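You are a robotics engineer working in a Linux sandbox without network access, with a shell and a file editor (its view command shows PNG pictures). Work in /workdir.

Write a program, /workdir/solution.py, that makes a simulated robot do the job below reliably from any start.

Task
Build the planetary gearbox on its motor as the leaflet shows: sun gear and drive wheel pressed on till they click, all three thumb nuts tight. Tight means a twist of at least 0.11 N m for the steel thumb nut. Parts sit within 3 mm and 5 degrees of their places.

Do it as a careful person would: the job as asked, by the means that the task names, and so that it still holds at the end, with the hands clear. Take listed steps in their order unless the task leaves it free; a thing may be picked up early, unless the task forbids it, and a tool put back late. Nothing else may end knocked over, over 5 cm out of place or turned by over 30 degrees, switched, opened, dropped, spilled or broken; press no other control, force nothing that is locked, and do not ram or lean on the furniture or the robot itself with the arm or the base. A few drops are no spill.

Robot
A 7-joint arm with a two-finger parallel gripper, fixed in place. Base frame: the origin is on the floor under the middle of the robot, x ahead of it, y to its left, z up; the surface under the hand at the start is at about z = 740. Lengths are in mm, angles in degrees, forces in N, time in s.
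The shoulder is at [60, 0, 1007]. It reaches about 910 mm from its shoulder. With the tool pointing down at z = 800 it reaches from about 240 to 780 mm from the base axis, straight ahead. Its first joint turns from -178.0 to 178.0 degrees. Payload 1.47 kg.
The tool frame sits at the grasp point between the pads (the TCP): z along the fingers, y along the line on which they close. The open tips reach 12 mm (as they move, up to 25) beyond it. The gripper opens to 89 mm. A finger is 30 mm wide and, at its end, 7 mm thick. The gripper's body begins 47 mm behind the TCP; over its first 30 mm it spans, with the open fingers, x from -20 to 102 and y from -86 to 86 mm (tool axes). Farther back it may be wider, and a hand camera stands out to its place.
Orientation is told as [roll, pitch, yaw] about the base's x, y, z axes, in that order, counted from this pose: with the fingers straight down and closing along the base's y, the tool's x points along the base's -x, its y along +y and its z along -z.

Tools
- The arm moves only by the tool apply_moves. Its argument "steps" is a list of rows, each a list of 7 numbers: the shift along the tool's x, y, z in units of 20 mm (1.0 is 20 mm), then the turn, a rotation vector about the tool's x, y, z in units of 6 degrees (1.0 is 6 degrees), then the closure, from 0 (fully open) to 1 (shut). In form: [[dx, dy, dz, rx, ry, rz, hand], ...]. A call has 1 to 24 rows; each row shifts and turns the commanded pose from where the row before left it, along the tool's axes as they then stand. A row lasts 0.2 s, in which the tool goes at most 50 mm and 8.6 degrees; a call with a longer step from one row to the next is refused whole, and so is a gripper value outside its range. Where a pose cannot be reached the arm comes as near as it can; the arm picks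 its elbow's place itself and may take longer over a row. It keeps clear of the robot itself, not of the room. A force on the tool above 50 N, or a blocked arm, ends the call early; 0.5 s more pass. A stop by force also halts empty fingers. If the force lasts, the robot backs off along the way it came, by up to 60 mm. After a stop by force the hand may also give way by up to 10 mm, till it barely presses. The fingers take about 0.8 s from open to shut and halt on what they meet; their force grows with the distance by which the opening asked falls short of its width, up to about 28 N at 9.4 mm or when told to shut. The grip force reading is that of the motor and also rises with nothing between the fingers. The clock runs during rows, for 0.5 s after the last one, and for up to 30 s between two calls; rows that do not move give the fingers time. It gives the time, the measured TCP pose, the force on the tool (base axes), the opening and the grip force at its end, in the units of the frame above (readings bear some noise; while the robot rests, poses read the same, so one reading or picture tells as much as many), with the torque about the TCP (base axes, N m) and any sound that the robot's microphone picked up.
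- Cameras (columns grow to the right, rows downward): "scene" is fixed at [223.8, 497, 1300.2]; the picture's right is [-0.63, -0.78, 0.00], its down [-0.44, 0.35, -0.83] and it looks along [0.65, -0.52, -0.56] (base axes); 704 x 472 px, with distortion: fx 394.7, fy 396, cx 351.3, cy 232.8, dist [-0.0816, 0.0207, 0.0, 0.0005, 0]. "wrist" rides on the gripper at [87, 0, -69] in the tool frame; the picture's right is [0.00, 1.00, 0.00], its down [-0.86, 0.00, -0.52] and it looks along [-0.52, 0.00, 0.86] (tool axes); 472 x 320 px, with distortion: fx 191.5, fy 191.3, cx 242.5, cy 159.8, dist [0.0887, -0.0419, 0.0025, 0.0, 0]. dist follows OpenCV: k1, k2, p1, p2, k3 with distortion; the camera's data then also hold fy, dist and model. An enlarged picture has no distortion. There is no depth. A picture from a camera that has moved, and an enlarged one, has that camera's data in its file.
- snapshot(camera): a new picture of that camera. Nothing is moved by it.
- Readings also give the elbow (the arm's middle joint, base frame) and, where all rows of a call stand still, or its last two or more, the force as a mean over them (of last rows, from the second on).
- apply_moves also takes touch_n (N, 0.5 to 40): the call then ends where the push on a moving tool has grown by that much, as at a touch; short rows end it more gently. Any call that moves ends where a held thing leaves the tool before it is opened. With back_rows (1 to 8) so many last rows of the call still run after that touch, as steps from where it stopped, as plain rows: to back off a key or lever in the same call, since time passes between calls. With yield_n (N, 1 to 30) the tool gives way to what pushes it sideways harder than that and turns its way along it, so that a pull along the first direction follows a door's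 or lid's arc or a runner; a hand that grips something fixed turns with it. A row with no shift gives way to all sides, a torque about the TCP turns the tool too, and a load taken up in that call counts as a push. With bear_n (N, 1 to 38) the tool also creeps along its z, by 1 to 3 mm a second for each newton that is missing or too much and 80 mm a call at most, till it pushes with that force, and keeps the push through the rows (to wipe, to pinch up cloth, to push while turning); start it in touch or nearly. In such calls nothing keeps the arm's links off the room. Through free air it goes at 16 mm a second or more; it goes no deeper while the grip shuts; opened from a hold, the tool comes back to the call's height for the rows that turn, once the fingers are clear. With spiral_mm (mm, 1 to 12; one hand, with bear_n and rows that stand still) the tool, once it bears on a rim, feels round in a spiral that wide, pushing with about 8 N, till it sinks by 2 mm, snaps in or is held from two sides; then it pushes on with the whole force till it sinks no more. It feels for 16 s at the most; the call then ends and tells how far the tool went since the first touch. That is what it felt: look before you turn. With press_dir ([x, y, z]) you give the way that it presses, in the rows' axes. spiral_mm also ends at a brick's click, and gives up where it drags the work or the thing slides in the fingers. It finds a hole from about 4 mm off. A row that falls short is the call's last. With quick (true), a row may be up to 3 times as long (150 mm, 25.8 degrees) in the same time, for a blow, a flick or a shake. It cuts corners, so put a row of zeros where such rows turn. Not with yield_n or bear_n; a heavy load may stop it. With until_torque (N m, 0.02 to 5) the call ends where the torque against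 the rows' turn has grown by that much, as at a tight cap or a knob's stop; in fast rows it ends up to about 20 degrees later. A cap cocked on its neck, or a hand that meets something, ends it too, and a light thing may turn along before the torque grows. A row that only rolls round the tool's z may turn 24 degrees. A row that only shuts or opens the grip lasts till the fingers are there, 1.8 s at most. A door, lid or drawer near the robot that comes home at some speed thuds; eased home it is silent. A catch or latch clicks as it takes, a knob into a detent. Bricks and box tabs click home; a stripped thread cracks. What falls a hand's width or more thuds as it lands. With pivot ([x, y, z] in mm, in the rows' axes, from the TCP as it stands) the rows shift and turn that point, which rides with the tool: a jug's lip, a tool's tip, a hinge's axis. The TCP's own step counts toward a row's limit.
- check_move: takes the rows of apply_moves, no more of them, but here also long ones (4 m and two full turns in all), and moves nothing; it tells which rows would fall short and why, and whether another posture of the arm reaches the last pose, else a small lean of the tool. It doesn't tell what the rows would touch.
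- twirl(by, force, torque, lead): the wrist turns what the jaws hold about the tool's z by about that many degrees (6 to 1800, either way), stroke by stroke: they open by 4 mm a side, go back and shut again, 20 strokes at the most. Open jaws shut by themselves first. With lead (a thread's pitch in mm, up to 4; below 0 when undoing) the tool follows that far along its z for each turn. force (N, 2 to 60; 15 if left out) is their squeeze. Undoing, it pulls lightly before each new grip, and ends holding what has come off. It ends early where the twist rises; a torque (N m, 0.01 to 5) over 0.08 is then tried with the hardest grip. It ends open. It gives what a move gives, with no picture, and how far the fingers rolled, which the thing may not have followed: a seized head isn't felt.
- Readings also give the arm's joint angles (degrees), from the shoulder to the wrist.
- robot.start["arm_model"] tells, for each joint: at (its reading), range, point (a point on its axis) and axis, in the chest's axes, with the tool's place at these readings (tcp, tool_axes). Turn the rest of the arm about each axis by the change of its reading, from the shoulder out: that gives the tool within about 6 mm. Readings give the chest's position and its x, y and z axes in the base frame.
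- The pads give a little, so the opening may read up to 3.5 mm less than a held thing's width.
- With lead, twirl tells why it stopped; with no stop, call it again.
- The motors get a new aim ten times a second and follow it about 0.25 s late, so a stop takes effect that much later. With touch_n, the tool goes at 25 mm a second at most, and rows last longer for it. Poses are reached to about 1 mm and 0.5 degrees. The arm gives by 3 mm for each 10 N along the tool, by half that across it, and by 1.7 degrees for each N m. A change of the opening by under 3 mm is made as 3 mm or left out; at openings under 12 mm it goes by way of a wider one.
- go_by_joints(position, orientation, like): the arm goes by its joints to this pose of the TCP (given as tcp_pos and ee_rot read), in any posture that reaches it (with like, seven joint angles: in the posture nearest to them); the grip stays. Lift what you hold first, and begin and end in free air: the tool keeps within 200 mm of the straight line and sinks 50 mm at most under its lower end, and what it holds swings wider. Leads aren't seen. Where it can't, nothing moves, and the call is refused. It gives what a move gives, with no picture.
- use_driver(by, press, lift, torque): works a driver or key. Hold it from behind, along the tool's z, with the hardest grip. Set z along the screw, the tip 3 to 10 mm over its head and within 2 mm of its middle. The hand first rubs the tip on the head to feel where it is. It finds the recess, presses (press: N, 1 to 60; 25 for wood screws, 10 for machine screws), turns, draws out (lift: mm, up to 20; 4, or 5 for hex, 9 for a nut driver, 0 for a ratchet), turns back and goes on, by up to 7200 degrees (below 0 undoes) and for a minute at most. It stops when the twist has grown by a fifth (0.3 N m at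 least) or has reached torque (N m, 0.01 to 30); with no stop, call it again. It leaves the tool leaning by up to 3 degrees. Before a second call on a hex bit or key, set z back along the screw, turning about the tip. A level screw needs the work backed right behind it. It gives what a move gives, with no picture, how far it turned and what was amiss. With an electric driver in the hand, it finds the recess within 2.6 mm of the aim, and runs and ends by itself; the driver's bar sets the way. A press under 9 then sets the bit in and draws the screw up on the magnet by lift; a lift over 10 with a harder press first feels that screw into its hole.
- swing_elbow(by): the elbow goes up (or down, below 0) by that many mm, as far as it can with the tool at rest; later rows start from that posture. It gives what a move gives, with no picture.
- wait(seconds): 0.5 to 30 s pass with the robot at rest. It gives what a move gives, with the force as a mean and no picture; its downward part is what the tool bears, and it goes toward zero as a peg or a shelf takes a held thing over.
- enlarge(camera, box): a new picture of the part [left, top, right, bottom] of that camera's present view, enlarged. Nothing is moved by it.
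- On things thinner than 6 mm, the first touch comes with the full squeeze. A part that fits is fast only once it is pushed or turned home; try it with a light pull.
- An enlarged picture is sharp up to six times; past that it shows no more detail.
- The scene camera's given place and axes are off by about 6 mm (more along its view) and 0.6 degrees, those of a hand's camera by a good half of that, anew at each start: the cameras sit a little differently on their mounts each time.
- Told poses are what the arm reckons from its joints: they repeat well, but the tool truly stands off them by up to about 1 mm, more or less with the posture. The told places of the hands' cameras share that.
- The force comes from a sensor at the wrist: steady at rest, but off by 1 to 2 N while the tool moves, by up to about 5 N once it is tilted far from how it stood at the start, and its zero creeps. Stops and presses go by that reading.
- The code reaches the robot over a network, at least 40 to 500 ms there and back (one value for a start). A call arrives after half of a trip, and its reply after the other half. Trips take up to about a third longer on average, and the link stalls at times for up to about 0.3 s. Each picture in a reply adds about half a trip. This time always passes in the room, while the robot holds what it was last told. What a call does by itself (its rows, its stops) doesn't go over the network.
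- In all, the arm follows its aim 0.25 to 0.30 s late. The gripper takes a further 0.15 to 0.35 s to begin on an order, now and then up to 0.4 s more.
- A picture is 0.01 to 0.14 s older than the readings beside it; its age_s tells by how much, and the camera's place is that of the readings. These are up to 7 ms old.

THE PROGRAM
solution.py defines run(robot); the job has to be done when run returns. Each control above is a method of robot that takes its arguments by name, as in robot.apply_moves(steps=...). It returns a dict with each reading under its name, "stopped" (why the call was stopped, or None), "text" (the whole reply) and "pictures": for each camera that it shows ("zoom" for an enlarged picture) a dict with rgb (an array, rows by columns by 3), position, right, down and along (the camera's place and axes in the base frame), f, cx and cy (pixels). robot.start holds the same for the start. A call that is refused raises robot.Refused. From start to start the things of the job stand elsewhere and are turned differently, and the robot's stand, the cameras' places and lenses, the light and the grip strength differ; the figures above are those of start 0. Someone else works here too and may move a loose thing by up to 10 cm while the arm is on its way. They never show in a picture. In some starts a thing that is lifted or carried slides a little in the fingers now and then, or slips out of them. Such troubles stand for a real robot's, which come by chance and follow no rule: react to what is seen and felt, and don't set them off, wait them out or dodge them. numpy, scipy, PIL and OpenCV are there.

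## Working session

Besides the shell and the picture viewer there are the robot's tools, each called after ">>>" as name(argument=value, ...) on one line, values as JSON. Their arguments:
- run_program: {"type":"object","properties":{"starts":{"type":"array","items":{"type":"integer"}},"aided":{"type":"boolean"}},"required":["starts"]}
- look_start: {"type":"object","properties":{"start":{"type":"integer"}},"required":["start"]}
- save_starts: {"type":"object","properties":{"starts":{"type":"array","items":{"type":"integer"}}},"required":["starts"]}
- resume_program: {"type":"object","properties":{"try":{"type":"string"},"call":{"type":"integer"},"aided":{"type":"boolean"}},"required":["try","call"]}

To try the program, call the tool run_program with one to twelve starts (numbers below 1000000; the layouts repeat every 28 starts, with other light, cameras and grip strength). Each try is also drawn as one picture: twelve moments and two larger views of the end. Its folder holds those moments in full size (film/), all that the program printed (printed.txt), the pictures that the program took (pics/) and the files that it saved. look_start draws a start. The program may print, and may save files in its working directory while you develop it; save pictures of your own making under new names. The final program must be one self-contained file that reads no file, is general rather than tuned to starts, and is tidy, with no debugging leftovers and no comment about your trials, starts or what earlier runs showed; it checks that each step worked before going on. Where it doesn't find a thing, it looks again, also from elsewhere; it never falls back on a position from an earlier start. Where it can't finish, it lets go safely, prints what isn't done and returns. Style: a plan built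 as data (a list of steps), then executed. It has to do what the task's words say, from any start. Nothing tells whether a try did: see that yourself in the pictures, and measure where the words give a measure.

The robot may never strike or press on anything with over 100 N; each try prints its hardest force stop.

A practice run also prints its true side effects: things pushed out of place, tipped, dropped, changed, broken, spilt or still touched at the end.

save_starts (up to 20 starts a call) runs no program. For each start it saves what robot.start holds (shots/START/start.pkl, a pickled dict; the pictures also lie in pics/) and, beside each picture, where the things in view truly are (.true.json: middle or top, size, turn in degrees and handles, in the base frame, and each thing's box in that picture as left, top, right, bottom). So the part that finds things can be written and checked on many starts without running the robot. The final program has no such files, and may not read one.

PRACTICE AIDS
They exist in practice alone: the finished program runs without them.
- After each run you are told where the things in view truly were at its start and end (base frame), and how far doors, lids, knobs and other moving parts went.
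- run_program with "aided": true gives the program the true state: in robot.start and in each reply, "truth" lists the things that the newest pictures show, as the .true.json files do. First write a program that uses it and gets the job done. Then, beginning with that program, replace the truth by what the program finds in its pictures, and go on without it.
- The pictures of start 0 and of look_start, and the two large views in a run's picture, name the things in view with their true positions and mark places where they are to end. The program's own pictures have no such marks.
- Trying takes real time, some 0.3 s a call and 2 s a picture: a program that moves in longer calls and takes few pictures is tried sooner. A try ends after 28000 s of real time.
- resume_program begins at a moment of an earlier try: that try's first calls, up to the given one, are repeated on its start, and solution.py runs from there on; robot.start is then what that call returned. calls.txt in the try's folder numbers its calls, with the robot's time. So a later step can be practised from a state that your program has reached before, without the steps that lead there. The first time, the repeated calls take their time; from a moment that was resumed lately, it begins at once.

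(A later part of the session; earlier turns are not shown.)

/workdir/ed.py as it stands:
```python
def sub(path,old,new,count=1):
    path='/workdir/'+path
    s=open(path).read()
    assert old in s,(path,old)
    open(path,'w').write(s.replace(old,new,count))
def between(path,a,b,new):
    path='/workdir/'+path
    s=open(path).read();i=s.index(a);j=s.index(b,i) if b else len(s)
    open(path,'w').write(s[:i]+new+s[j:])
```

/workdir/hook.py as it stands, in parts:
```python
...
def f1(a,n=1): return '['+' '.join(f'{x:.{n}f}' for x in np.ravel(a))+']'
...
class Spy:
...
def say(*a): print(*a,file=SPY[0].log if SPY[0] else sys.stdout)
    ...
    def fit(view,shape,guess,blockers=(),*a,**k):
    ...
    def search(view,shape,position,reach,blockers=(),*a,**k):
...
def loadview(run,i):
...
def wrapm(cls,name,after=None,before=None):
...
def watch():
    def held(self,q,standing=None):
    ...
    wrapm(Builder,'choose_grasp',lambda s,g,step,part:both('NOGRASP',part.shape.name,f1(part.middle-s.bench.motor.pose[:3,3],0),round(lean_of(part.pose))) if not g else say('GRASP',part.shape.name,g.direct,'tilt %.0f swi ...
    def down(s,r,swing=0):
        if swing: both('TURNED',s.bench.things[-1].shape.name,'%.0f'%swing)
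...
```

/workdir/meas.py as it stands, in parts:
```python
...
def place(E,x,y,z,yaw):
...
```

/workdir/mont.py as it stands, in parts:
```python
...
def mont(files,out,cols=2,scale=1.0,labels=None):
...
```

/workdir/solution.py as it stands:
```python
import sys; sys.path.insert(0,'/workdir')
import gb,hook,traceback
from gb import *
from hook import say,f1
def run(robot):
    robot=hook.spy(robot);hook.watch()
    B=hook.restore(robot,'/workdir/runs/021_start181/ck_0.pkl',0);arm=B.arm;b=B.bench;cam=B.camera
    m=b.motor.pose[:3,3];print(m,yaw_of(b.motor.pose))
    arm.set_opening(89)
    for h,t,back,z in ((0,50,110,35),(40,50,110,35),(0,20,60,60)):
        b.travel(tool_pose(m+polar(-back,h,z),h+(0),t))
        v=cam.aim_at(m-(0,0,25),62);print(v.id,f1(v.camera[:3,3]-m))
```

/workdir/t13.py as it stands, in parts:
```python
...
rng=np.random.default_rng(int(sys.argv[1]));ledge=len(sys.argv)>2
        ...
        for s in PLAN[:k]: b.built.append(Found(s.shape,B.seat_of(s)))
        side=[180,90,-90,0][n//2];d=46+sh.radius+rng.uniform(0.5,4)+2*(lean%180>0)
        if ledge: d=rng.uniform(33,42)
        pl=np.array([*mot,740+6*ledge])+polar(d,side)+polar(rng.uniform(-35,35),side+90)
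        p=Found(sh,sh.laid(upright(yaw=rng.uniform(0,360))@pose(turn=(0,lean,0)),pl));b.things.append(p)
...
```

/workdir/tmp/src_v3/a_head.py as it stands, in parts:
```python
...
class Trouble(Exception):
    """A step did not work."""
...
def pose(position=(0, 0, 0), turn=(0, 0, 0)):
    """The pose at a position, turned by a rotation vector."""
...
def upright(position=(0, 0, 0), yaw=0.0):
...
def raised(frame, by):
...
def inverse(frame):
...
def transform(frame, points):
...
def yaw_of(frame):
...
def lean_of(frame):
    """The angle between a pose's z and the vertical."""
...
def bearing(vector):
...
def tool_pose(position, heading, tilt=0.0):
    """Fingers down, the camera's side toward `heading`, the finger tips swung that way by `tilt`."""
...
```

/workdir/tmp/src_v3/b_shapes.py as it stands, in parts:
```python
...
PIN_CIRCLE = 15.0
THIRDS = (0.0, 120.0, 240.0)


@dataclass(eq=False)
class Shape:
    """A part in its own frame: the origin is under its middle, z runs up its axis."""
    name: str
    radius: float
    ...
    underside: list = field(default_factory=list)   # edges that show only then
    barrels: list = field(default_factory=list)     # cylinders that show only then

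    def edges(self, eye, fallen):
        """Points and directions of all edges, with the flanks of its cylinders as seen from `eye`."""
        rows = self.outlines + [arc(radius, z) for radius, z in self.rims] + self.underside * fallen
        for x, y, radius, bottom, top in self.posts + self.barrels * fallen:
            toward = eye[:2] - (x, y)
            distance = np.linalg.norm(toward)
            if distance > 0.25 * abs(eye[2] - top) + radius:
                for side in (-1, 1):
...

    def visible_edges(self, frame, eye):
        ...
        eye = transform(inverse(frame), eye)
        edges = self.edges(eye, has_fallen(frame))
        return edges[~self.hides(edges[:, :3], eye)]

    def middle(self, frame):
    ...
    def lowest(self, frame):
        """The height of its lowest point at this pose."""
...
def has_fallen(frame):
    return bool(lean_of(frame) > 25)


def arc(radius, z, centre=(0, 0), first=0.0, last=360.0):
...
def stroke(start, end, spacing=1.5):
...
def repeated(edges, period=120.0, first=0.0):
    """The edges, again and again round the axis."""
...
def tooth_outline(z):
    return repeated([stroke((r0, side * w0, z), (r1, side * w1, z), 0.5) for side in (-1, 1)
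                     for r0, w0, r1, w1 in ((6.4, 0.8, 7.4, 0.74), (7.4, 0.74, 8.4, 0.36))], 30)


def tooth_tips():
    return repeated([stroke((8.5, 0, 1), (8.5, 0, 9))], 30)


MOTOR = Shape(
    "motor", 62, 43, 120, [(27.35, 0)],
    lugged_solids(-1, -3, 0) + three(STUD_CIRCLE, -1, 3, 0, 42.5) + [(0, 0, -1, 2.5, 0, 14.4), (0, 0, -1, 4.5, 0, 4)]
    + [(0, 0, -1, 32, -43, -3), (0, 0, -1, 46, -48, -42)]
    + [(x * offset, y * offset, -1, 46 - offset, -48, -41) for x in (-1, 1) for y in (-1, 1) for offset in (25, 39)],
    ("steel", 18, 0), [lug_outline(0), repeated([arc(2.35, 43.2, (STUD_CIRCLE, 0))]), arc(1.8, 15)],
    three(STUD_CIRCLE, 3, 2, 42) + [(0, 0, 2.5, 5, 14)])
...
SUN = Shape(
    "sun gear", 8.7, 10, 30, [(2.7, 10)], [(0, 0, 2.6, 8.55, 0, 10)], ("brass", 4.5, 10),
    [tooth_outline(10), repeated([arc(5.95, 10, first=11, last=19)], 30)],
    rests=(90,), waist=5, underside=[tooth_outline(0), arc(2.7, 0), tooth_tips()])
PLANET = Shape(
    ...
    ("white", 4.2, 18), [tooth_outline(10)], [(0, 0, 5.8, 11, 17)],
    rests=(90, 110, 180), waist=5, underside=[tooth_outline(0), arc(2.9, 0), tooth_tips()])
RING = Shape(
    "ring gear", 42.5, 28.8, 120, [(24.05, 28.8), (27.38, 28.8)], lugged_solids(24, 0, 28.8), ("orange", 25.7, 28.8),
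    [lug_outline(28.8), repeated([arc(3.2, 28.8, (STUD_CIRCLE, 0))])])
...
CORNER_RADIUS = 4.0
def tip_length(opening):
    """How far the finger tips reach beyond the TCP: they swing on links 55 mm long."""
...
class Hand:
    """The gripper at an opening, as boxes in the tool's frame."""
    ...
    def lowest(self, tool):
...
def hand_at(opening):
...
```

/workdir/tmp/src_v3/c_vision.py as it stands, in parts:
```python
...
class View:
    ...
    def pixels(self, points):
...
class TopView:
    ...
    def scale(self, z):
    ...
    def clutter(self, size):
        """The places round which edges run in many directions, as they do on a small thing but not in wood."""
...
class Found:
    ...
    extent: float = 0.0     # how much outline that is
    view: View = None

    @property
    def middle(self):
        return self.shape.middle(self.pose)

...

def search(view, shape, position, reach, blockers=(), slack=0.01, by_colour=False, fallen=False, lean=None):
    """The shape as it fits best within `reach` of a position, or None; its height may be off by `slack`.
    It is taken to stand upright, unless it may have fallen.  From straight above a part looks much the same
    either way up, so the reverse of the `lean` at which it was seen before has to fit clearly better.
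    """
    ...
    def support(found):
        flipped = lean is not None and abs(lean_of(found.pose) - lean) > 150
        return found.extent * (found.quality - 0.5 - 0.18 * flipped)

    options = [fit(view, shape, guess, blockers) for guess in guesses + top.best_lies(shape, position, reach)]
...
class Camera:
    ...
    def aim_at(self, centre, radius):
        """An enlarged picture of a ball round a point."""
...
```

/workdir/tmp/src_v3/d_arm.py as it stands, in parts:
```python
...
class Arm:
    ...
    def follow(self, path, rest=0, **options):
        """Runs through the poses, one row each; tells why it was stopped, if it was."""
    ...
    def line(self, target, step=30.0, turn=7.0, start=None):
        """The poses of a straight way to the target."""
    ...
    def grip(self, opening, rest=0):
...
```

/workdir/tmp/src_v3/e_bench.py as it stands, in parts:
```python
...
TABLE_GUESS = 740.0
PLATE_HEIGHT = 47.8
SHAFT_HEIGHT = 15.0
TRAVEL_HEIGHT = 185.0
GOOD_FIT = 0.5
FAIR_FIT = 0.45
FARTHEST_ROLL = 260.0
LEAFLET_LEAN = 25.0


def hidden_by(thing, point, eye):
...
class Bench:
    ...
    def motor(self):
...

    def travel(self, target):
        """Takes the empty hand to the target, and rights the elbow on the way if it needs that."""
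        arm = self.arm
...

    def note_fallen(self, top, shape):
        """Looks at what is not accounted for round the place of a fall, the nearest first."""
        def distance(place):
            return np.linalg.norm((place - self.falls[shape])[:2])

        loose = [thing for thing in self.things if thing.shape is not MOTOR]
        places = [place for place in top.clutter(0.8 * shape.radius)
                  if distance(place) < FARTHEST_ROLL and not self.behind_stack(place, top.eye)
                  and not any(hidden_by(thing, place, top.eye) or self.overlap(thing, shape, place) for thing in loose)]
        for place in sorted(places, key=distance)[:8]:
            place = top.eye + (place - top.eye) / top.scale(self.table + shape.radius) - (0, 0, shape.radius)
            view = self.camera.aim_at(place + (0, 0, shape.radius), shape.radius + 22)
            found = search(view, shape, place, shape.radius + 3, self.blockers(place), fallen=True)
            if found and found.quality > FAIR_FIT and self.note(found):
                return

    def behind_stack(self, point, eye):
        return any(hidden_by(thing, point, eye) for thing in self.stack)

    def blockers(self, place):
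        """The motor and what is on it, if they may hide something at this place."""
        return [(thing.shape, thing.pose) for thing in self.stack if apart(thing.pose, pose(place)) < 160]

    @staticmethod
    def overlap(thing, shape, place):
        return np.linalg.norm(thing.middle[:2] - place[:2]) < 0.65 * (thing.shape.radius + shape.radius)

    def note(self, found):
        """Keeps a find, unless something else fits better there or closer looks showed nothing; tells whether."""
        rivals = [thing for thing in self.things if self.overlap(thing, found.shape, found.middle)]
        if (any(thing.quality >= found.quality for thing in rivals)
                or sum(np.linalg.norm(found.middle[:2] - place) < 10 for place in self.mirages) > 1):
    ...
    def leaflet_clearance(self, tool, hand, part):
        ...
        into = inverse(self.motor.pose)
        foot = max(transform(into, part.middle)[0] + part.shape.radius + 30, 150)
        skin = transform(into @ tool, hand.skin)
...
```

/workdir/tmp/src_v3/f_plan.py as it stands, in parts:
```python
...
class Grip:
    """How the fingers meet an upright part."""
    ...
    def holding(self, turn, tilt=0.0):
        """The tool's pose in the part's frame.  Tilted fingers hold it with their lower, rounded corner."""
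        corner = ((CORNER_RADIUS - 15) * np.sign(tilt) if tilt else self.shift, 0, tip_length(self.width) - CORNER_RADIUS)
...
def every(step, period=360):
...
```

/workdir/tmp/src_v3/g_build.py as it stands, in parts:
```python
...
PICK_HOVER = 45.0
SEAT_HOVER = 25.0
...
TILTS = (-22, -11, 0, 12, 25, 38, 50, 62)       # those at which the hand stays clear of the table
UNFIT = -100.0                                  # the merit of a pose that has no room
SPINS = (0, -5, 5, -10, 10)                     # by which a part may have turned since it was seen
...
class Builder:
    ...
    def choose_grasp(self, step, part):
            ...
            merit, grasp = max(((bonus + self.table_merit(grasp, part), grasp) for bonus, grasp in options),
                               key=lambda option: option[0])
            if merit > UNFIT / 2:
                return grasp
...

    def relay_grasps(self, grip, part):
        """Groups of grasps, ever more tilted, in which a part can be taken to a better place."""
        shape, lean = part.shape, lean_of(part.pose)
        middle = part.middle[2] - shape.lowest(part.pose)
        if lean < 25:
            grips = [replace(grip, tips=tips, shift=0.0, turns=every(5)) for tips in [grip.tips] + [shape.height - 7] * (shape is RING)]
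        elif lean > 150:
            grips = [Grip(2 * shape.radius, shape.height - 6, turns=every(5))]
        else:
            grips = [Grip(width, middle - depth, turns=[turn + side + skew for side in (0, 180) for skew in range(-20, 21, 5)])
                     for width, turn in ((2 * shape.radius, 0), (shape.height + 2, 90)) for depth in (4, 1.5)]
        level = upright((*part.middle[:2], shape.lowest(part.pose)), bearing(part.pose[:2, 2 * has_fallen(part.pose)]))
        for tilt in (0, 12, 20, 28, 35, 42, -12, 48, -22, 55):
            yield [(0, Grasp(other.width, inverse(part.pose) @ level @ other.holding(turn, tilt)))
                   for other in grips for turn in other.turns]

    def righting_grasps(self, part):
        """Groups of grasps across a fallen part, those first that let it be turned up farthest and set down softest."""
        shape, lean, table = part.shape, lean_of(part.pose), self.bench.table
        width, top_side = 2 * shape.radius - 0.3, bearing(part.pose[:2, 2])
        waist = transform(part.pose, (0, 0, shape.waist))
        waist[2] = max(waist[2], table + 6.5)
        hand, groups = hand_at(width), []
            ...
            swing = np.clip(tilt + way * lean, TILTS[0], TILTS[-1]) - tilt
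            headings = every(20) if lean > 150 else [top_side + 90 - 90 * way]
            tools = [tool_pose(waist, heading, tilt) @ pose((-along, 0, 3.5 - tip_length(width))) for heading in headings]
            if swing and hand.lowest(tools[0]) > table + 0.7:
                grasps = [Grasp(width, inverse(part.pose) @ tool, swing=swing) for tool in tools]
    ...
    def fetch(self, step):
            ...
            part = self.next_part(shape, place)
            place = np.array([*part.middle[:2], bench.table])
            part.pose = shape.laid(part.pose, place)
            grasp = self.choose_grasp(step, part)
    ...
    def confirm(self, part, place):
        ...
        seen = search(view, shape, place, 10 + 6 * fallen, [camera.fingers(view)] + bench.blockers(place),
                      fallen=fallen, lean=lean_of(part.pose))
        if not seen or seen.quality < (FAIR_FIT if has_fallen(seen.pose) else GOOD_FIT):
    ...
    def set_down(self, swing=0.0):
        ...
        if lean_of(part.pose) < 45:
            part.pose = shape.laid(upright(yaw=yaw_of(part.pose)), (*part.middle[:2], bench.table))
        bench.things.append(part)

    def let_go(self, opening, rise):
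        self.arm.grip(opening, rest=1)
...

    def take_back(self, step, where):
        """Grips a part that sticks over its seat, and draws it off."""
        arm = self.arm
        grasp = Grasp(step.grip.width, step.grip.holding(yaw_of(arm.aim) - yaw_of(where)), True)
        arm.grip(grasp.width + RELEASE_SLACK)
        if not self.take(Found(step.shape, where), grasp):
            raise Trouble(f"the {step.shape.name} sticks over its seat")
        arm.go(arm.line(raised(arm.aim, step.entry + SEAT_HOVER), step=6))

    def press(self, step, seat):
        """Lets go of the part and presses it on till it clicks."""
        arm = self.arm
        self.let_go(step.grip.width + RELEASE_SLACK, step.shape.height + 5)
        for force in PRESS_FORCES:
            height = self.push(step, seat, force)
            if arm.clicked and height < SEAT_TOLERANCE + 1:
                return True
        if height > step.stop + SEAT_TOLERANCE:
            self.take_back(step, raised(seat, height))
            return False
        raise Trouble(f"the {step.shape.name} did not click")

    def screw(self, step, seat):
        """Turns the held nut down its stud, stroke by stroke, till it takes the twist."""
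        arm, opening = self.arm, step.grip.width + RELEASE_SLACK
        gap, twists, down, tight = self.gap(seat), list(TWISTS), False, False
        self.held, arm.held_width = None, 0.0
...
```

View /workdir/tmp/o.png

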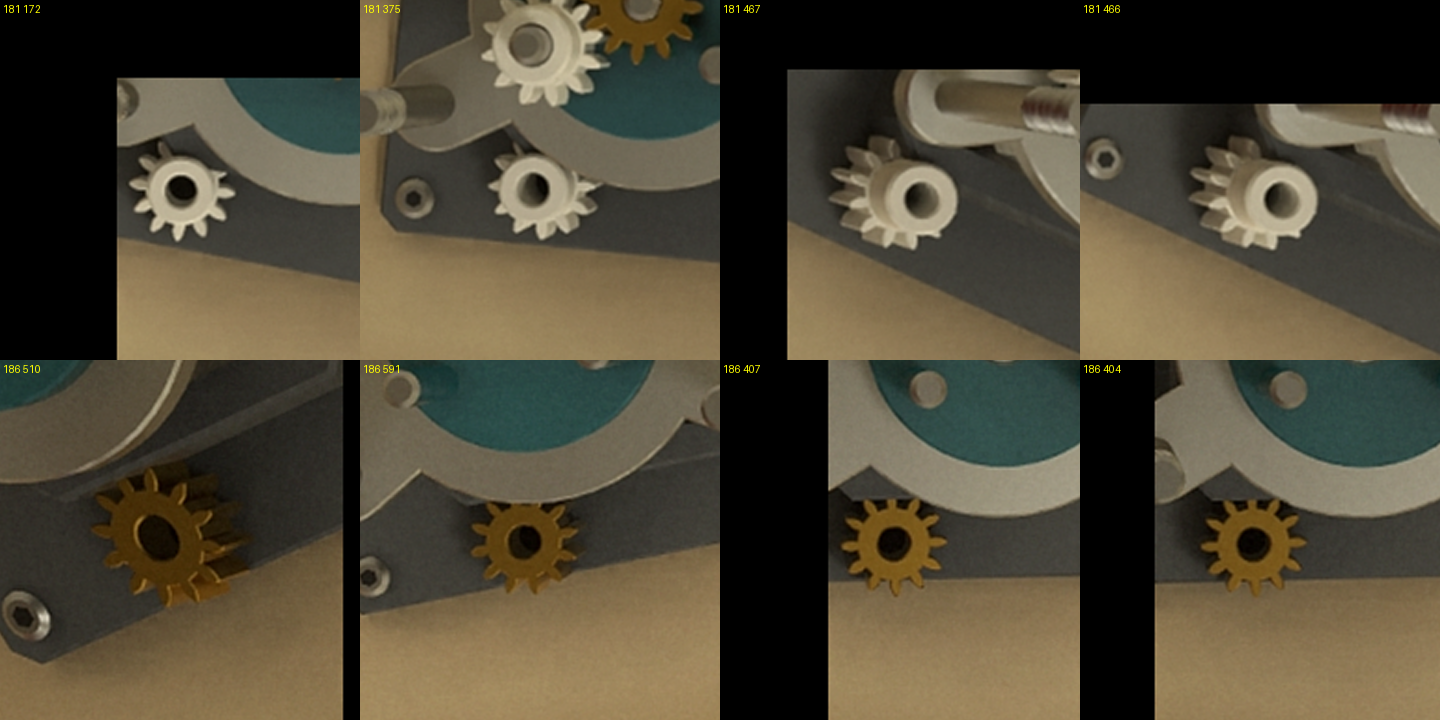

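```bash
cd /workdir; for s in 184 185 179 182; do echo == $s; grep -n "sun gear" runs/021_start$s/log.txt | grep "CONFIRM\|DROP\|search\|GAP\|PUSH" | cut -c1-170 | head -14; done
```

```text
== 184
29:   search sun gear v[36] [670.99 259.85 740.47] yaw 17.4 lean 0 q 0.78 n 176
115:   search sun gear v[94] [673.18 256.90 740.42] yaw 17.3 lean 0 q 1.00 n 159
116:CONFIRM sun gear True True [673.2 256.9 745.4] lean 0 to -113 true [673.0, 257.0, 745.0] 0 77.0
125:DROP sun gear from motor 11 z 129
127:DROP sun gear [('[47 85 5]', 180)]
131:   search sun gear v[111] [643.18 82.81 743.10] yaw 25.3 lean 0 q 0.82 n 175
135:   search sun gear v[114] [644.56 84.95 740.42] yaw 25.0 lean 0 q 0.90 n 159
136:CONFIRM sun gear True True [644.6 85.0 745.4] lean 0 to 176 true [644.0, 85.0, 745.0] 180 -95.0
148:GAP sun gear -0.14
157:PUSH sun gear 24.0 -0.38 False
164:PUSH sun gear 34.0 -0.68 False
== 185
28:   search sun gear v[34] [706.22 323.88 742.12] yaw 3.0 lean 0 q 0.87 n 176
133:   search sun gear v[132] [708.03 327.58 740.42] yaw 1.9 lean 0 q 0.90 n 167
134:CONFIRM sun gear True True [708.0 327.6 745.4] lean 0 to -59 true [708.0, 328.0, 745.0] 0 -27.0
144:   search sun gear v[141] [585.37 -74.09 740.42] yaw 27.4 lean 0 q 0.96 n 159
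145:CONFIRM sun gear True True [585.4 -74.1 745.4] lean 0 to -3 true [585.0, -73.0, 745.0] 0 -62.0
152:DROP sun gear from motor 12 z 129
154:DROP sun gear [('[105 -100 5]', 180)]
158:   search sun gear v[156] [750.37 -0.57 742.14] yaw -0.3 lean 0 q 0.84 n 175
161:   search sun gear v[158] [752.08 -1.13 740.42] yaw -0.1 lean 0 q 0.85 n 159
162:CONFIRM sun gear True True [752.1 -1.1 745.4] lean 0 to 103 true [752.0, 0.0, 745.0] 180 -120.0
173:GAP sun gear -0.54
182:PUSH sun gear 24.0 -0.68 False
189:PUSH sun gear 34.0 -0.58 False
== 179
6:   search sun gear v[12] [633.18 210.76 742.26] yaw 20.3 lean 0 q 0.88 n 171
94:   search sun gear v[73] [634.58 213.11 740.02] yaw 21.2 lean 0 q 0.94 n 159
95:CONFIRM sun gear True True [634.6 213.1 745.0] lean 0 to 35 true [635.0, 213.0, 745.0] 0 -9.0
106:GAP sun gear 0.89
115:PUSH sun gear 24.0 -0.68 True
== 182
14:   search sun gear v[18] [518.96 108.61 741.65] yaw 11.3 lean 0 q 0.83 n 166
100:   search sun gear v[85] [517.61 109.61 740.12] yaw 11.7 lean 0 q 0.94 n 159
101:CONFIRM sun gear True True [517.6 109.6 745.1] lean 0 to 121 true [518.0, 110.0, 745.0] 0 12.0
113:GAP sun gear 8.49
123:PUSH sun gear 24.0 -0.38 True
```

```bash
cd /workdir; python3 - <<'E'
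from ed import *
sub('src/b_shapes.py','''    return repeated([stroke((r0, side * w0, z), (r1, side * w1, z), 0.5) for side in (-1, 1)
                     for r0, w0, r1, w1 in ((6.4, 0.8, 7.4, 0.74), (7.4, 0.74, 8.4, 0.36))], 30)
''','''    return repeated([stroke((r0, side * w0, z), (r1, side * w1, z), 0.5) for side in (-1, 1)
                     for r0, w0, r1, w1 in ((6.4, 0.8, 7.4, 0.74), (7.4, 0.74, 8.4, 0.36))], 30)


def tooth_roots(z):
    return repeated([arc(5.95, z, first=11, last=19)], 30)
''')
sub('src/b_shapes.py','''    [tooth_outline(10), repeated([arc(5.95, 10, first=11, last=19)], 30)],
    rests=(90,), waist=5, underside=[tooth_outline(0), arc(2.7, 0), tooth_tips()])''','''    [tooth_outline(10), tooth_roots(10)],
    rests=(90, 180), waist=5, underside=[tooth_outline(0), tooth_roots(0), arc(3.2, 0), tooth_tips()])''')
E
./build.sh; cat > t14.py <<'E'
from hook import *
import glob,re
from mont import mont
ims=[];lab=[]
for run in sorted(glob.glob('runs/02[01]_*')):
    L=open(run+'/log.txt').read().split('\n')
    for k,l in enumerate(L):
        if l.startswith('CONFIRM sun gear') and 'true' in l:
            i=int(re.search(r'v\[(\d+)\]',L[k-1]).group(1));p=[float(x) for x in re.search(r'\[(\S+) (\S+) (\S+)\]',l).groups()]
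            tilt=l.split()[-2]
            v=loadview(run,i);bl=[(Hand(v.w),v.tool)]
            up=search(v,SUN,(p[0],p[1],p[2]-5),5,bl)
            if not up: continue
            inv=fit(v,SUN,up.pose@pose((0,0,10),(180,0,0)),bl)
            print(run[-3:],i,'true',tilt,'up %.2f %.0f inv %.2f %.0f  diff %.2f'%(up.quality,up.extent,inv.quality,inv.extent,inv.quality-up.quality))
            if tilt=='180' or len(ims)<2:
                c=v.pixels(up.middle[None]+(0,0,5))[0];s=v.focal/np.linalg.norm(v.camera[:3,3]-up.middle);kk=150/(10*s)
                ims.append(cv2.warpAffine((v.image**2).astype(np.uint8),np.array([[kk,0,150-kk*c[0]],[0,kk,150-kk*c[1]]]),(300,300),flags=cv2.INTER_CUBIC));lab.append(run[-3:]+' '+tilt)
mont(ims,'tmp/o.png',cols=4,labels=lab)
E
python3 t14.py
```

```text
167 123 true 0 up 0.91 160 inv 0.88 183  diff -0.03
168 87 true 0 up 0.94 160 inv 0.88 183  diff -0.06
169 123 true 0 up 0.94 160 inv 0.86 183  diff -0.08
170 119 true 0 up 0.99 160 inv 0.90 183  diff -0.09
171 73 true 0 up 0.98 158 inv 0.88 183  diff -0.10
172 87 true 0 up 1.00 160 inv 0.89 183  diff -0.11
173 76 true 0 up 0.94 160 inv 0.86 183  diff -0.08
174 72 true 0 up 0.96 158 inv 0.89 183  diff -0.07
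175 154 true 0 up 0.89 172 inv 0.85 189  diff -0.04
175 163 true 0 up 0.93 159 inv 0.89 183  diff -0.04
175 181 true 0 up 1.00 160 inv 0.89 183  diff -0.11
176 99 true 0 up 0.94 159 inv 0.87 183  diff -0.07
177 82 true 0 up 0.95 160 inv 0.87 183  diff -0.08
178 110 true 0 up 0.93 160 inv 0.85 183  diff -0.09
179 73 true 0 up 0.94 159 inv 0.87 183  diff -0.08
180 97 true 0 up 0.94 160 inv 0.83 183  diff -0.11
181 66 true 0 up 0.95 171 inv 0.86 189  diff -0.09
181 75 true 0 up 0.91 160 inv 0.90 183  diff -0.01
182 85 true 0 up 0.93 159 inv 0.83 183  diff -0.10
184 94 true 0 up 1.00 159 inv 0.88 183  diff -0.12
184 114 true 180 up 0.90 159 inv 0.91 183  diff 0.01
185 132 true 0 up 0.97 167 inv 0.85 185  diff -0.12
185 141 true 0 up 0.96 159 inv 0.86 183  diff -0.11
185 158 true 180 up 0.85 159 inv 0.87 183  diff 0.02
186 100 true 0 up 0.92 159 inv 0.87 183  diff -0.05
187 112 true 0 up 0.95 159 inv 0.90 183  diff -0.05
```

View /workdir/tmp/o.png

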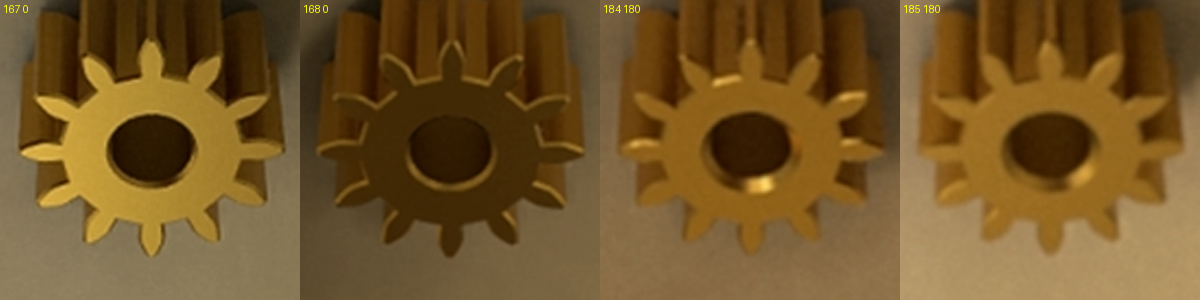

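```bash
cd /workdir; python3 - <<'E'
from ed import *
f='src/b_shapes.py'
sub(f,'''    barrels: list = field(default_factory=list)     # cylinders that show only then

    def edges(self, eye, fallen):
        """Points and directions of all edges, with the flanks of its cylinders as seen from `eye`."""
        rows = self.outlines + [arc(radius, z) for radius, z in self.rims] + self.underside * fallen
''','''    barrels: list = field(default_factory=list)     # cylinders that show only then
    ribs: list = field(default_factory=list)        # edges that show well only when it lies on its side
    likeness: float = 0.03  # by how much it may seem to fit better the wrong way up

    def edges(self, eye, lean):
        """Points and directions of all edges, with the flanks of its cylinders as seen from `eye`."""
        fallen, lying = int(lean > FALLEN_LEAN), int(FALLEN_LEAN < lean < INVERTED_LEAN)
        rows = self.outlines + [arc(radius, z) for radius, z in self.rims] + self.underside * fallen + self.ribs * lying
''')
sub(f,"self.edges(eye, has_fallen(frame))","self.edges(eye, lean_of(frame))")
sub(f,"bool(lean_of(frame) > 25)","bool(lean_of(frame) > FALLEN_LEAN)")
sub(f,"THIRDS = (0.0, 120.0, 240.0)\n","THIRDS = (0.0, 120.0, 240.0)\nPLATE_HEIGHT = 47.8\nFOOT_SIZE = (43.5, 47.5)    # half the sides of the plate on which the motor stands\nFOOT_HEIGHT = 4.8\nFALLEN_LEAN = 25.0\nINVERTED_LEAN = 150.0\n")
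sub(f,"arc(3.2, 0), tooth_tips()])","arc(3.2, 0)], ribs=[tooth_tips()])")
sub(f,"underside=[tooth_outline(0), arc(2.9, 0), tooth_tips()])","underside=[tooth_outline(0), arc(2.9, 0)], ribs=[tooth_tips()], likeness=0.18)")
sub(f,'''    + [(0, 0, -1, 32, -43, -3), (0, 0, -1, 46, -48, -42)]
    + [(x * offset, y * offset, -1, 46 - offset, -48, -41) for x in (-1, 1) for y in (-1, 1) for offset in (25, 39)],
''','''    + [(0, 0, -1, 25, -43, -3), (0, 4, -1, 43.5, -48, -43), (0, -4, -1, 43.5, -48, -43)]
    + [(x * inset, y * (inset + 4), -1, 43.5 - inset, -48, top)
       for x, y in product((-1, 1), repeat=2) for inset, top in ((24, -43), (37.5, -41))],
''')
sub('src/e_bench.py',"PLATE_HEIGHT = 47.8\n","")
E
./build.sh; python3 t14.py
```

```text
167 123 true 0 up 0.91 160 inv 0.86 160  diff -0.06
168 87 true 0 up 0.94 160 inv 0.89 160  diff -0.05
169 123 true 0 up 0.94 160 inv 0.88 160  diff -0.07
170 119 true 0 up 0.99 160 inv 0.91 160  diff -0.08
171 73 true 0 up 0.98 158 inv 0.91 158  diff -0.07
172 87 true 0 up 1.00 160 inv 0.89 160  diff -0.11
173 76 true 0 up 0.94 160 inv 0.87 160  diff -0.07
174 72 true 0 up 0.96 158 inv 0.90 158  diff -0.06
175 154 true 0 up 0.89 172 inv 0.85 178  diff -0.04
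175 163 true 0 up 0.93 159 inv 0.88 159  diff -0.06
175 181 true 0 up 1.00 160 inv 0.89 160  diff -0.11
176 99 true 0 up 0.94 159 inv 0.87 159  diff -0.08
177 82 true 0 up 0.95 160 inv 0.90 160  diff -0.05
178 110 true 0 up 0.93 160 inv 0.85 160  diff -0.08
179 73 true 0 up 0.94 159 inv 0.89 159  diff -0.05
180 97 true 0 up 0.94 160 inv 0.85 160  diff -0.09
181 66 true 0 up 0.95 171 inv 0.86 177  diff -0.09
181 75 true 0 up 0.91 160 inv 0.88 160  diff -0.03
182 85 true 0 up 0.93 159 inv 0.86 159  diff -0.07
184 94 true 0 up 1.00 159 inv 0.89 159  diff -0.11
184 114 true 180 up 0.90 159 inv 0.95 159  diff 0.05
185 132 true 0 up 0.97 167 inv 0.85 170  diff -0.12
185 141 true 0 up 0.96 159 inv 0.88 159  diff -0.09
185 158 true 180 up 0.85 159 inv 0.91 159  diff 0.06
186 100 true 0 up 0.92 159 inv 0.87 159  diff -0.06
187 112 true 0 up 0.95 159 inv 0.92 159  diff -0.03
```

```bash
cd /workdir; python3 - <<'E'
from ed import *
sub('src/b_shapes.py',"likeness: float = 0.03  #","likeness: float = 0.02  #")
f='src/c_vision.py'
sub(f,'''    view: View = None

    @property
    def middle''','''    view: View = None
    handled: bool = False   # whether the hand has laid it down like this

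    @property
    def middle''')
sub(f,"by_colour=False, fallen=False, lean=None):","by_colour=False, fallen=False, before=None):")
sub(f,"so the reverse of the `lean` at which it was seen before has to fit clearly better.","so the reverse of how it lay `before` has to fit clearly better.")
sub(f,'''        flipped = lean is not None and abs(lean_of(found.pose) - lean) > 150
        return found.extent * (found.quality - 0.5 - 0.18 * flipped)
''','''        reverse = before and found.pose[:3, 2] @ before.pose[:3, 2] < -0.85
        return found.extent * (found.quality - 0.5 - (max(shape.likeness, 0.15 * before.handled) if reverse else 0))
''')
f='src/e_bench.py'
sub(f,'''    def travel(self, target):
        """Takes the empty hand''','''    def ground(self, place):
        """The point on which a thing at this place rests: on the table, or on the motor's foot."""
        on_foot = np.all(np.abs(transform(inverse(self.motor.pose), place)[:2]) < FOOT_SIZE)
        return np.array([*place[:2], self.table + FOOT_HEIGHT * on_foot])

    def travel(self, target):
        """Takes the empty hand''')
between(f,"    def note_fallen(","    def behind_stack(",'''    def note_fallen(self, top, shape):
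        """Looks at what is not accounted for round the place of a fall, the nearest first."""
        def distance(place):
            return np.linalg.norm((place - self.falls[shape])[:2])

        def depth(place):
            return (place[:2] - self.motor.pose[:2, 3]) @ self.motor.pose[:2, 0]

        leaflet = max(LEAFLET_GAP, max(map(depth, self.places)) + 40)
        middles = [top.eye + (place - top.eye) / top.scale(self.table + shape.radius) for place in top.clutter(0.8 * shape.radius)]
        middles = [middle for middle in middles if distance(middle) < FARTHEST_ROLL and depth(middle) < leaflet
                   and not any(hidden_by(thing, middle, top.eye) or self.overlap(thing, shape, middle)
                               for thing in self.things + self.built[:1]) and not self.behind_stack(middle, top.eye)]
        finds = []
        for middle in sorted(middles, key=distance)[:10]:
            view = self.camera.aim_at(middle, shape.radius + 22)
            found = search(view, shape, self.ground(middle), shape.radius + 3, self.blockers(middle), fallen=True)
            if found and found.quality > CLEAR_FIT and self.note(found):
                return
            finds += [found] if found and found.quality > FAIR_FIT else []
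        for found in sorted(finds, key=lambda found: -found.quality):
            if self.note(found):
                return

''')
sub(f,'''                   and not any(hidden_by(thing, middle, top.eye) or self.overlap(thing, shape, middle)
                               for thing in self.things + self.built[:1]) and not self.behind_stack(middle, top.eye)]''',
'''                   and not self.behind_stack(middle, top.eye)
                   and not any(hidden_by(thing, middle, top.eye) or self.overlap(thing, shape, middle) for thing in self.things)]''')
sub(f,"GOOD_FIT = 0.5\n","CLEAR_FIT = 0.6\nGOOD_FIT = 0.5\n")
sub(f,"LEAFLET_LEAN = 25.0\n","LEAFLET_GAP = 150.0     # the least by which it stands behind the motor\nLEAFLET_LEAN = 25.0\n")
sub(f,"part.shape.radius + 30, 150)","part.shape.radius + 30, LEAFLET_GAP)")
sub(f,'''        return np.linalg.norm(thing.middle[:2] - place[:2]) < 0.65 * (thing.shape.radius + shape.radius)
''','''        """Whether a shape at this place would be where the thing is; on the motor's foot there is room."""
        span = sum(36 if kind is MOTOR else kind.radius for kind in (thing.shape, shape))
        return np.linalg.norm(thing.middle[:2] - place[:2]) < 0.65 * span
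''')
sub(f,"if (any(thing.quality >= found.quality for thing in rivals)","if (any((thing.shape is MOTOR, thing.quality) >= (found.shape is MOTOR, found.quality) for thing in rivals)")
f='src/f_plan.py'
between(f,'        """The tool\'s pose in the part\'s frame.','\n\n@dataclass\nclass Step','''        """The tool's pose in the part's frame.  The fingers tilt about where they hold it."""
        pivot = (self.shift, 0, tip_length(self.width) - CORNER_RADIUS)
        return tool_pose((0, 0, self.tips + CORNER_RADIUS), turn, tilt) @ pose(np.negative(pivot))
''')
f='src/g_build.py'
between(f,"    def relay_grasps(","    def righting_grasps(",'''    def relay_grasps(self, grip, part):
        """Groups of grasps, the easiest first, in which a part can be taken to a better place."""
        shape, lean, ground = part.shape, lean_of(part.pose), part.shape.lowest(part.pose)
        if lean < FALLEN_LEAN:
            higher = [shape.height - 7] if shape is RING else [grip.tips + 2.5] * (shape.radius < 11)
            grips = [replace(grip, tips=tips, turns=every(5)) for tips in [grip.tips] + higher]
        elif lean > INVERTED_LEAN:
            grips = [Grip(2 * shape.radius, shape.height - 6, turns=every(5))]
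        else:
            turns = [side + skew for side in (0, 180) for skew in range(-20, 21, 5)]
            grips = [Grip(width, part.middle[2] - ground - depth, turns=np.add(turns, turn))
                     for width, turn in ((2 * shape.radius, 0), (shape.height + 2, 90)) for depth in (4, 1.5)]
        level = upright((*part.middle[:2], ground), bearing(part.pose[:2, 2 * has_fallen(part.pose)]))
        for tilt, shift in RELAYS:
            usable = [other for other in (replace(other, shift=shift) for other in grips)
                      if hand_at(other.width).lowest(level @ other.holding(0, tilt)) > self.bench.table + 0.2]
            yield [(-0.2 * other.tips, Grasp(other.width, inverse(part.pose) @ level @ other.holding(turn, tilt)))
                   for other in usable for turn in other.turns]

''')
sub(f,"UNFIT = -100.0 ","""# Tilts of the hand with the part's place along its x: at the fingers' lower corner, then at the upper one.
RELAYS = ((0, 0), (12, -11), (20, -11), (28, -11), (35, -11), (42, -11), (-12, 11), (48, -11), (-22, 11), (55, -11),
          (0, -11), (-12, -11), (12, 11), (20, 11), (28, 11), (35, 11))
UNFIT = -100.0 """)
sub(f,'''                               key=lambda option: option[0])
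            if merit > UNFIT / 2:''','''                               key=lambda option: option[0], default=(UNFIT, None))
            if merit > UNFIT / 2:''')
sub(f,"shape, lean, table = part.shape, lean_of(part.pose), self.bench.table","shape, lean, ground = part.shape, lean_of(part.pose), part.shape.lowest(part.pose)")
sub(f,"max(waist[2], table + 6.5)","max(waist[2], ground + 6.5)")
sub(f,"hand.lowest(tools[0]) > table + 0.7","hand.lowest(tools[0]) > ground + 0.7")
sub(f,"every(20) if lean > 150","every(20) if lean > INVERTED_LEAN")
sub(f,"place = np.array([*part.middle[:2], bench.table])\n            part.pose","place = bench.ground(part.middle)\n            part.pose")
sub(f,"fallen=fallen, lean=lean_of(part.pose))","fallen=fallen, before=part)")
sub(f,'''(*part.middle[:2], bench.table))
        bench.things.append(part)
''','''(*part.middle[:2], bench.table))
        part.handled = has_fallen(part.pose)
        bench.things.append(part)
''')
between(f,"    def take_back(","    def screw(",'''    def take_back(self, step, where):
        """Grips a part that is not home, and draws it off."""
        arm = self.arm
        grasp = Grasp(step.grip.width, step.grip.holding(yaw_of(arm.aim) - yaw_of(where)), True)
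        arm.grip(grasp.width + RELEASE_SLACK)
        if not self.take(Found(step.shape, where), grasp) or arm.follow(
                arm.line(raised(arm.aim, step.entry + SEAT_HOVER), step=3), touch_n=15):
            self.let_go(grasp.width + RELEASE_SLACK, PICK_HOVER)
            raise Trouble(f"the {step.shape.name} sticks, and is not known to be home")

    def press(self, step, seat):
        """Lets go of the part and presses it on till it clicks.  One that goes down silently is upside down."""
        arm, shape = self.arm, step.shape
        self.let_go(step.grip.width + RELEASE_SLACK, shape.height + 5)
        for force in PRESS_FORCES:
            height = self.push(step, seat, force)
            if arm.clicked and height < SEAT_TOLERANCE + 1:
                return True
        self.take_back(step, raised(seat, max(height, 0.0)))
        if height < step.stop:
            self.held.pose = self.held.pose @ pose((0, 0, shape.height), (180, 0, 0))
            self.bench.falls[shape] = seat[:3, 3]
            self.set_down()
        return False

''')
E
./build.sh; python3 t13.py 1; python3 - <<'E'
from ed import *
sub('t13.py',"d=rng.uniform(33,42)","d=rng.uniform(30,42)")
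sub('t13.py',"740+6*ledge","740+4.8*ledge")
sub('t13.py',"d=46+sh.radius","d=[43.5,47.5,47.5,43.5][n//2]+sh.radius")
E
python3 t13.py 1 ledge
```

```text
planet c 0 near D0 D0 | sides D0 D0 R0 D0 | far R0 --
sun gear 0 near D0 D0 | sides R12 D0 R55 D0 | far D0 --
sun gear 90 near R0 R0 | sides R28 R28 R12 S0 | far R0 R55
planet g 0 near D0 D0 | sides D0 R20 D0 R0 | far D0 R-12
planet g 90 near R20 S50 | sides S12 R0 S12 S38 | far R12 --
planet g 110 near R0 R28 | sides S-22 R28 S50 R0 | far S-11 --
planet g 180 near S-22 S-22 | sides S-22 S-22 S-22 S-22 | far S-11 --
ring gea 0 near D0 D0 | sides D0 D0 D0 D0 | far D0 R12
output c 0 near D0 D0 | sides D0 D0 D0 D0 | far D0 R12
output c 118 near R0 S0 | sides S-22 S-11 S0 R0 | far S-11 R12
gearbox  0 near D0 D0 | sides D0 D0 D0 D0 | far D0 R12
output b 0 near R12 R20 | sides R42 R28 R28 R55 | far R0 --
steel th 0 near R20 R12 | sides R20 D0 R35 R0 | far R-12 --
steel th 70 near S-22 S-22 | sides S-22 R28 S-22 R0 | far R-12 --
steel th 180 near S50 S50 | sides R0 S50 R0 R0 | far R-12 --
drive wh 0 near D0 D0 | sides R35 D0 R28 R20 | far R12 --
drive wh 90 near S62 S25 | sides R28 S62 S25 R20 | far R-22 --
sun gear 0 near R0 -- | sides -- R0 -- -- | far -- --
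sun gear 90 near R-12 R12 | sides R-12 -- R0 R-12 | far R0 --
planet g 0 near R12 R-12 | sides -- R55 R-12 R0 | far -- --
planet g 90 near R-12 -- | sides -- -- R0 -- | far R-12 --
planet g 110 near -- R-12 | sides R-12 R0 R-12 R0 | far R-12 --
planet g 180 near S62 R12 | sides S-22 R-12 S-22 S-22 | far S-22 --
output b 0 near R55 -- | sides -- -- R-12 -- | far -- --
steel th 0 near R-12 R28 | sides R28 R42 R-12 R28 | far -- --
steel th 70 near -- R12 | sides R-12 R-12 R-12 R48 | far -- --
steel th 180 near R-12 R-12 | sides S0 -- S50 -- | far -- R0
drive wh 0 near R-12 -- | sides R-12 R-12 R-12 R20 | far -- --
drive wh 90 near -- R28 | sides -- R0 -- -- | far R-12 --
```

```bash
cd /workdir; python3 - <<'E'
from ed import *
sub('hook.py',"    def down(s,r,swing=0):","    wrapm(Bench,'note',lambda s,r,f:say('NOTE',f.shape.name,r,f1(f.middle),'lean %.0f q %.2f'%(lean_of(f.pose),f.quality)))\n    def down(s,r,swing=0):")
E
timeout 500 python3 t8.py 2>&1 | tail -32; cp dev_force.py solution.py
```

```text
0 2.1s pl:6/2.6|su:5/1.4|pl:6/2.1|pl:6/1.9|pl:6/0.8|ri:6/6.0|ou:6/6.0|ge:6/5.2|ou:6/3.2|st:6/6.0|st:6/6.0|st:6/6.0|dr:R12 6/6.0
11 1.9s pl:6/2.6|su:6/1.1|pl:6/0.3|pl:R19 6/2.0|pl:6/1.1|ri:R19 6/6.0|ou:6/6.0|ge:6/5.2|ou:R12 6/3.2|st:6/6.0|st:6/6.0|st:R47 6/6.0|dr:6/6.0
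20 1.6s pl:6/2.6|su:R28 6/-99.4|pl:R12 6/3.4|pl:R28 6/1.8|pl:6/0.8|ri:R35 6/6.0|ou:R12 6/6.0|ge:6/3.8|ou:6/3.2|st:6/6.0|st:R12 6/6.0|st:6/6.0|dr:6/6.0
17 1.9s pl:6/2.6|su:R11 6/-99.8|pl:6/1.5|pl:6/1.3|pl:6/0.4|ri:6/6.0|ou:R20 6/6.0|ge:6/5.0|ou:6/3.2|st:6/6.0|st:R34 6/6.0|st:6/6.0|dr:6/6.0
16 1.7s pl:6/2.6|su:6/-100.0|pl:6/3.3|pl:6/0.3|pl:6/0.1|ri:6/6.0|ou:R11 6/6.0|ge:6/5.0|ou:R28 6/3.2|st:6/6.0|st:6/6.0|st:6/6.0|dr:6/6.0
3 1.6s pl:6/2.6|su:6/-99.2|pl:6/2.3|pl:6/0.9|ri:6/6.0|ou:R12 6/6.0|ge:R19 6/5.2|ou:6/3.2|st:6/6.0|st:R19 6/6.0|st:6/6.0|dr:6/6.0
7 1.5s pl:6/2.6|su:R19 6/1.4|pl:R19 6/3.4|pl:6/2.3|pl:6/2.1|ri:6/6.0|ou:6/5.9|ge:R11 6/5.2|ou:6/3.2|st:R12 6/6.0|st:6/6.0|st:6/6.0|dr:6/6.0
26 1.3s pl:5/2.6|su:6/-99.2|pl:6/1.8|pl:6/1.4|pl:6/1.7|ri:6/6.0|ou:6/6.0|ge:6/3.8|ou:6/3.2|st:6/6.0|st:6/6.0|st:6/6.0|dr:6/6.0
4 1.2s pl:R12 6/3.2|su:6/-99.5|pl:6/2.4|pl:6/1.1|pl:6/0.2|ri:6/6.0|ou:6/6.0|ge:6/5.2|ou:6/3.2|st:6/6.0|st:6/6.0|st:6/6.0|dr:6/6.0
1 1.1s pl:6/2.6|su:6/-100.1|pl:6/1.6|pl:6/2.0|pl:6/0.8|ri:6/6.0|ou:6/5.7|ge:6/4.0|ou:6/3.2|st:6/6.0|st:6/6.0|st:6/6.0|dr:6/6.0
15 1.2s pl:6/2.6|su:R19 6/1.5|pl:6/1.7|pl:6/0.2|pl:6/0.2|ri:6/6.0|ou:6/6.0|ge:6/4.0|ou:6/3.2|st:6/6.0|st:6/6.0|st:R12 6/6.0|dr:6/6.0
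```

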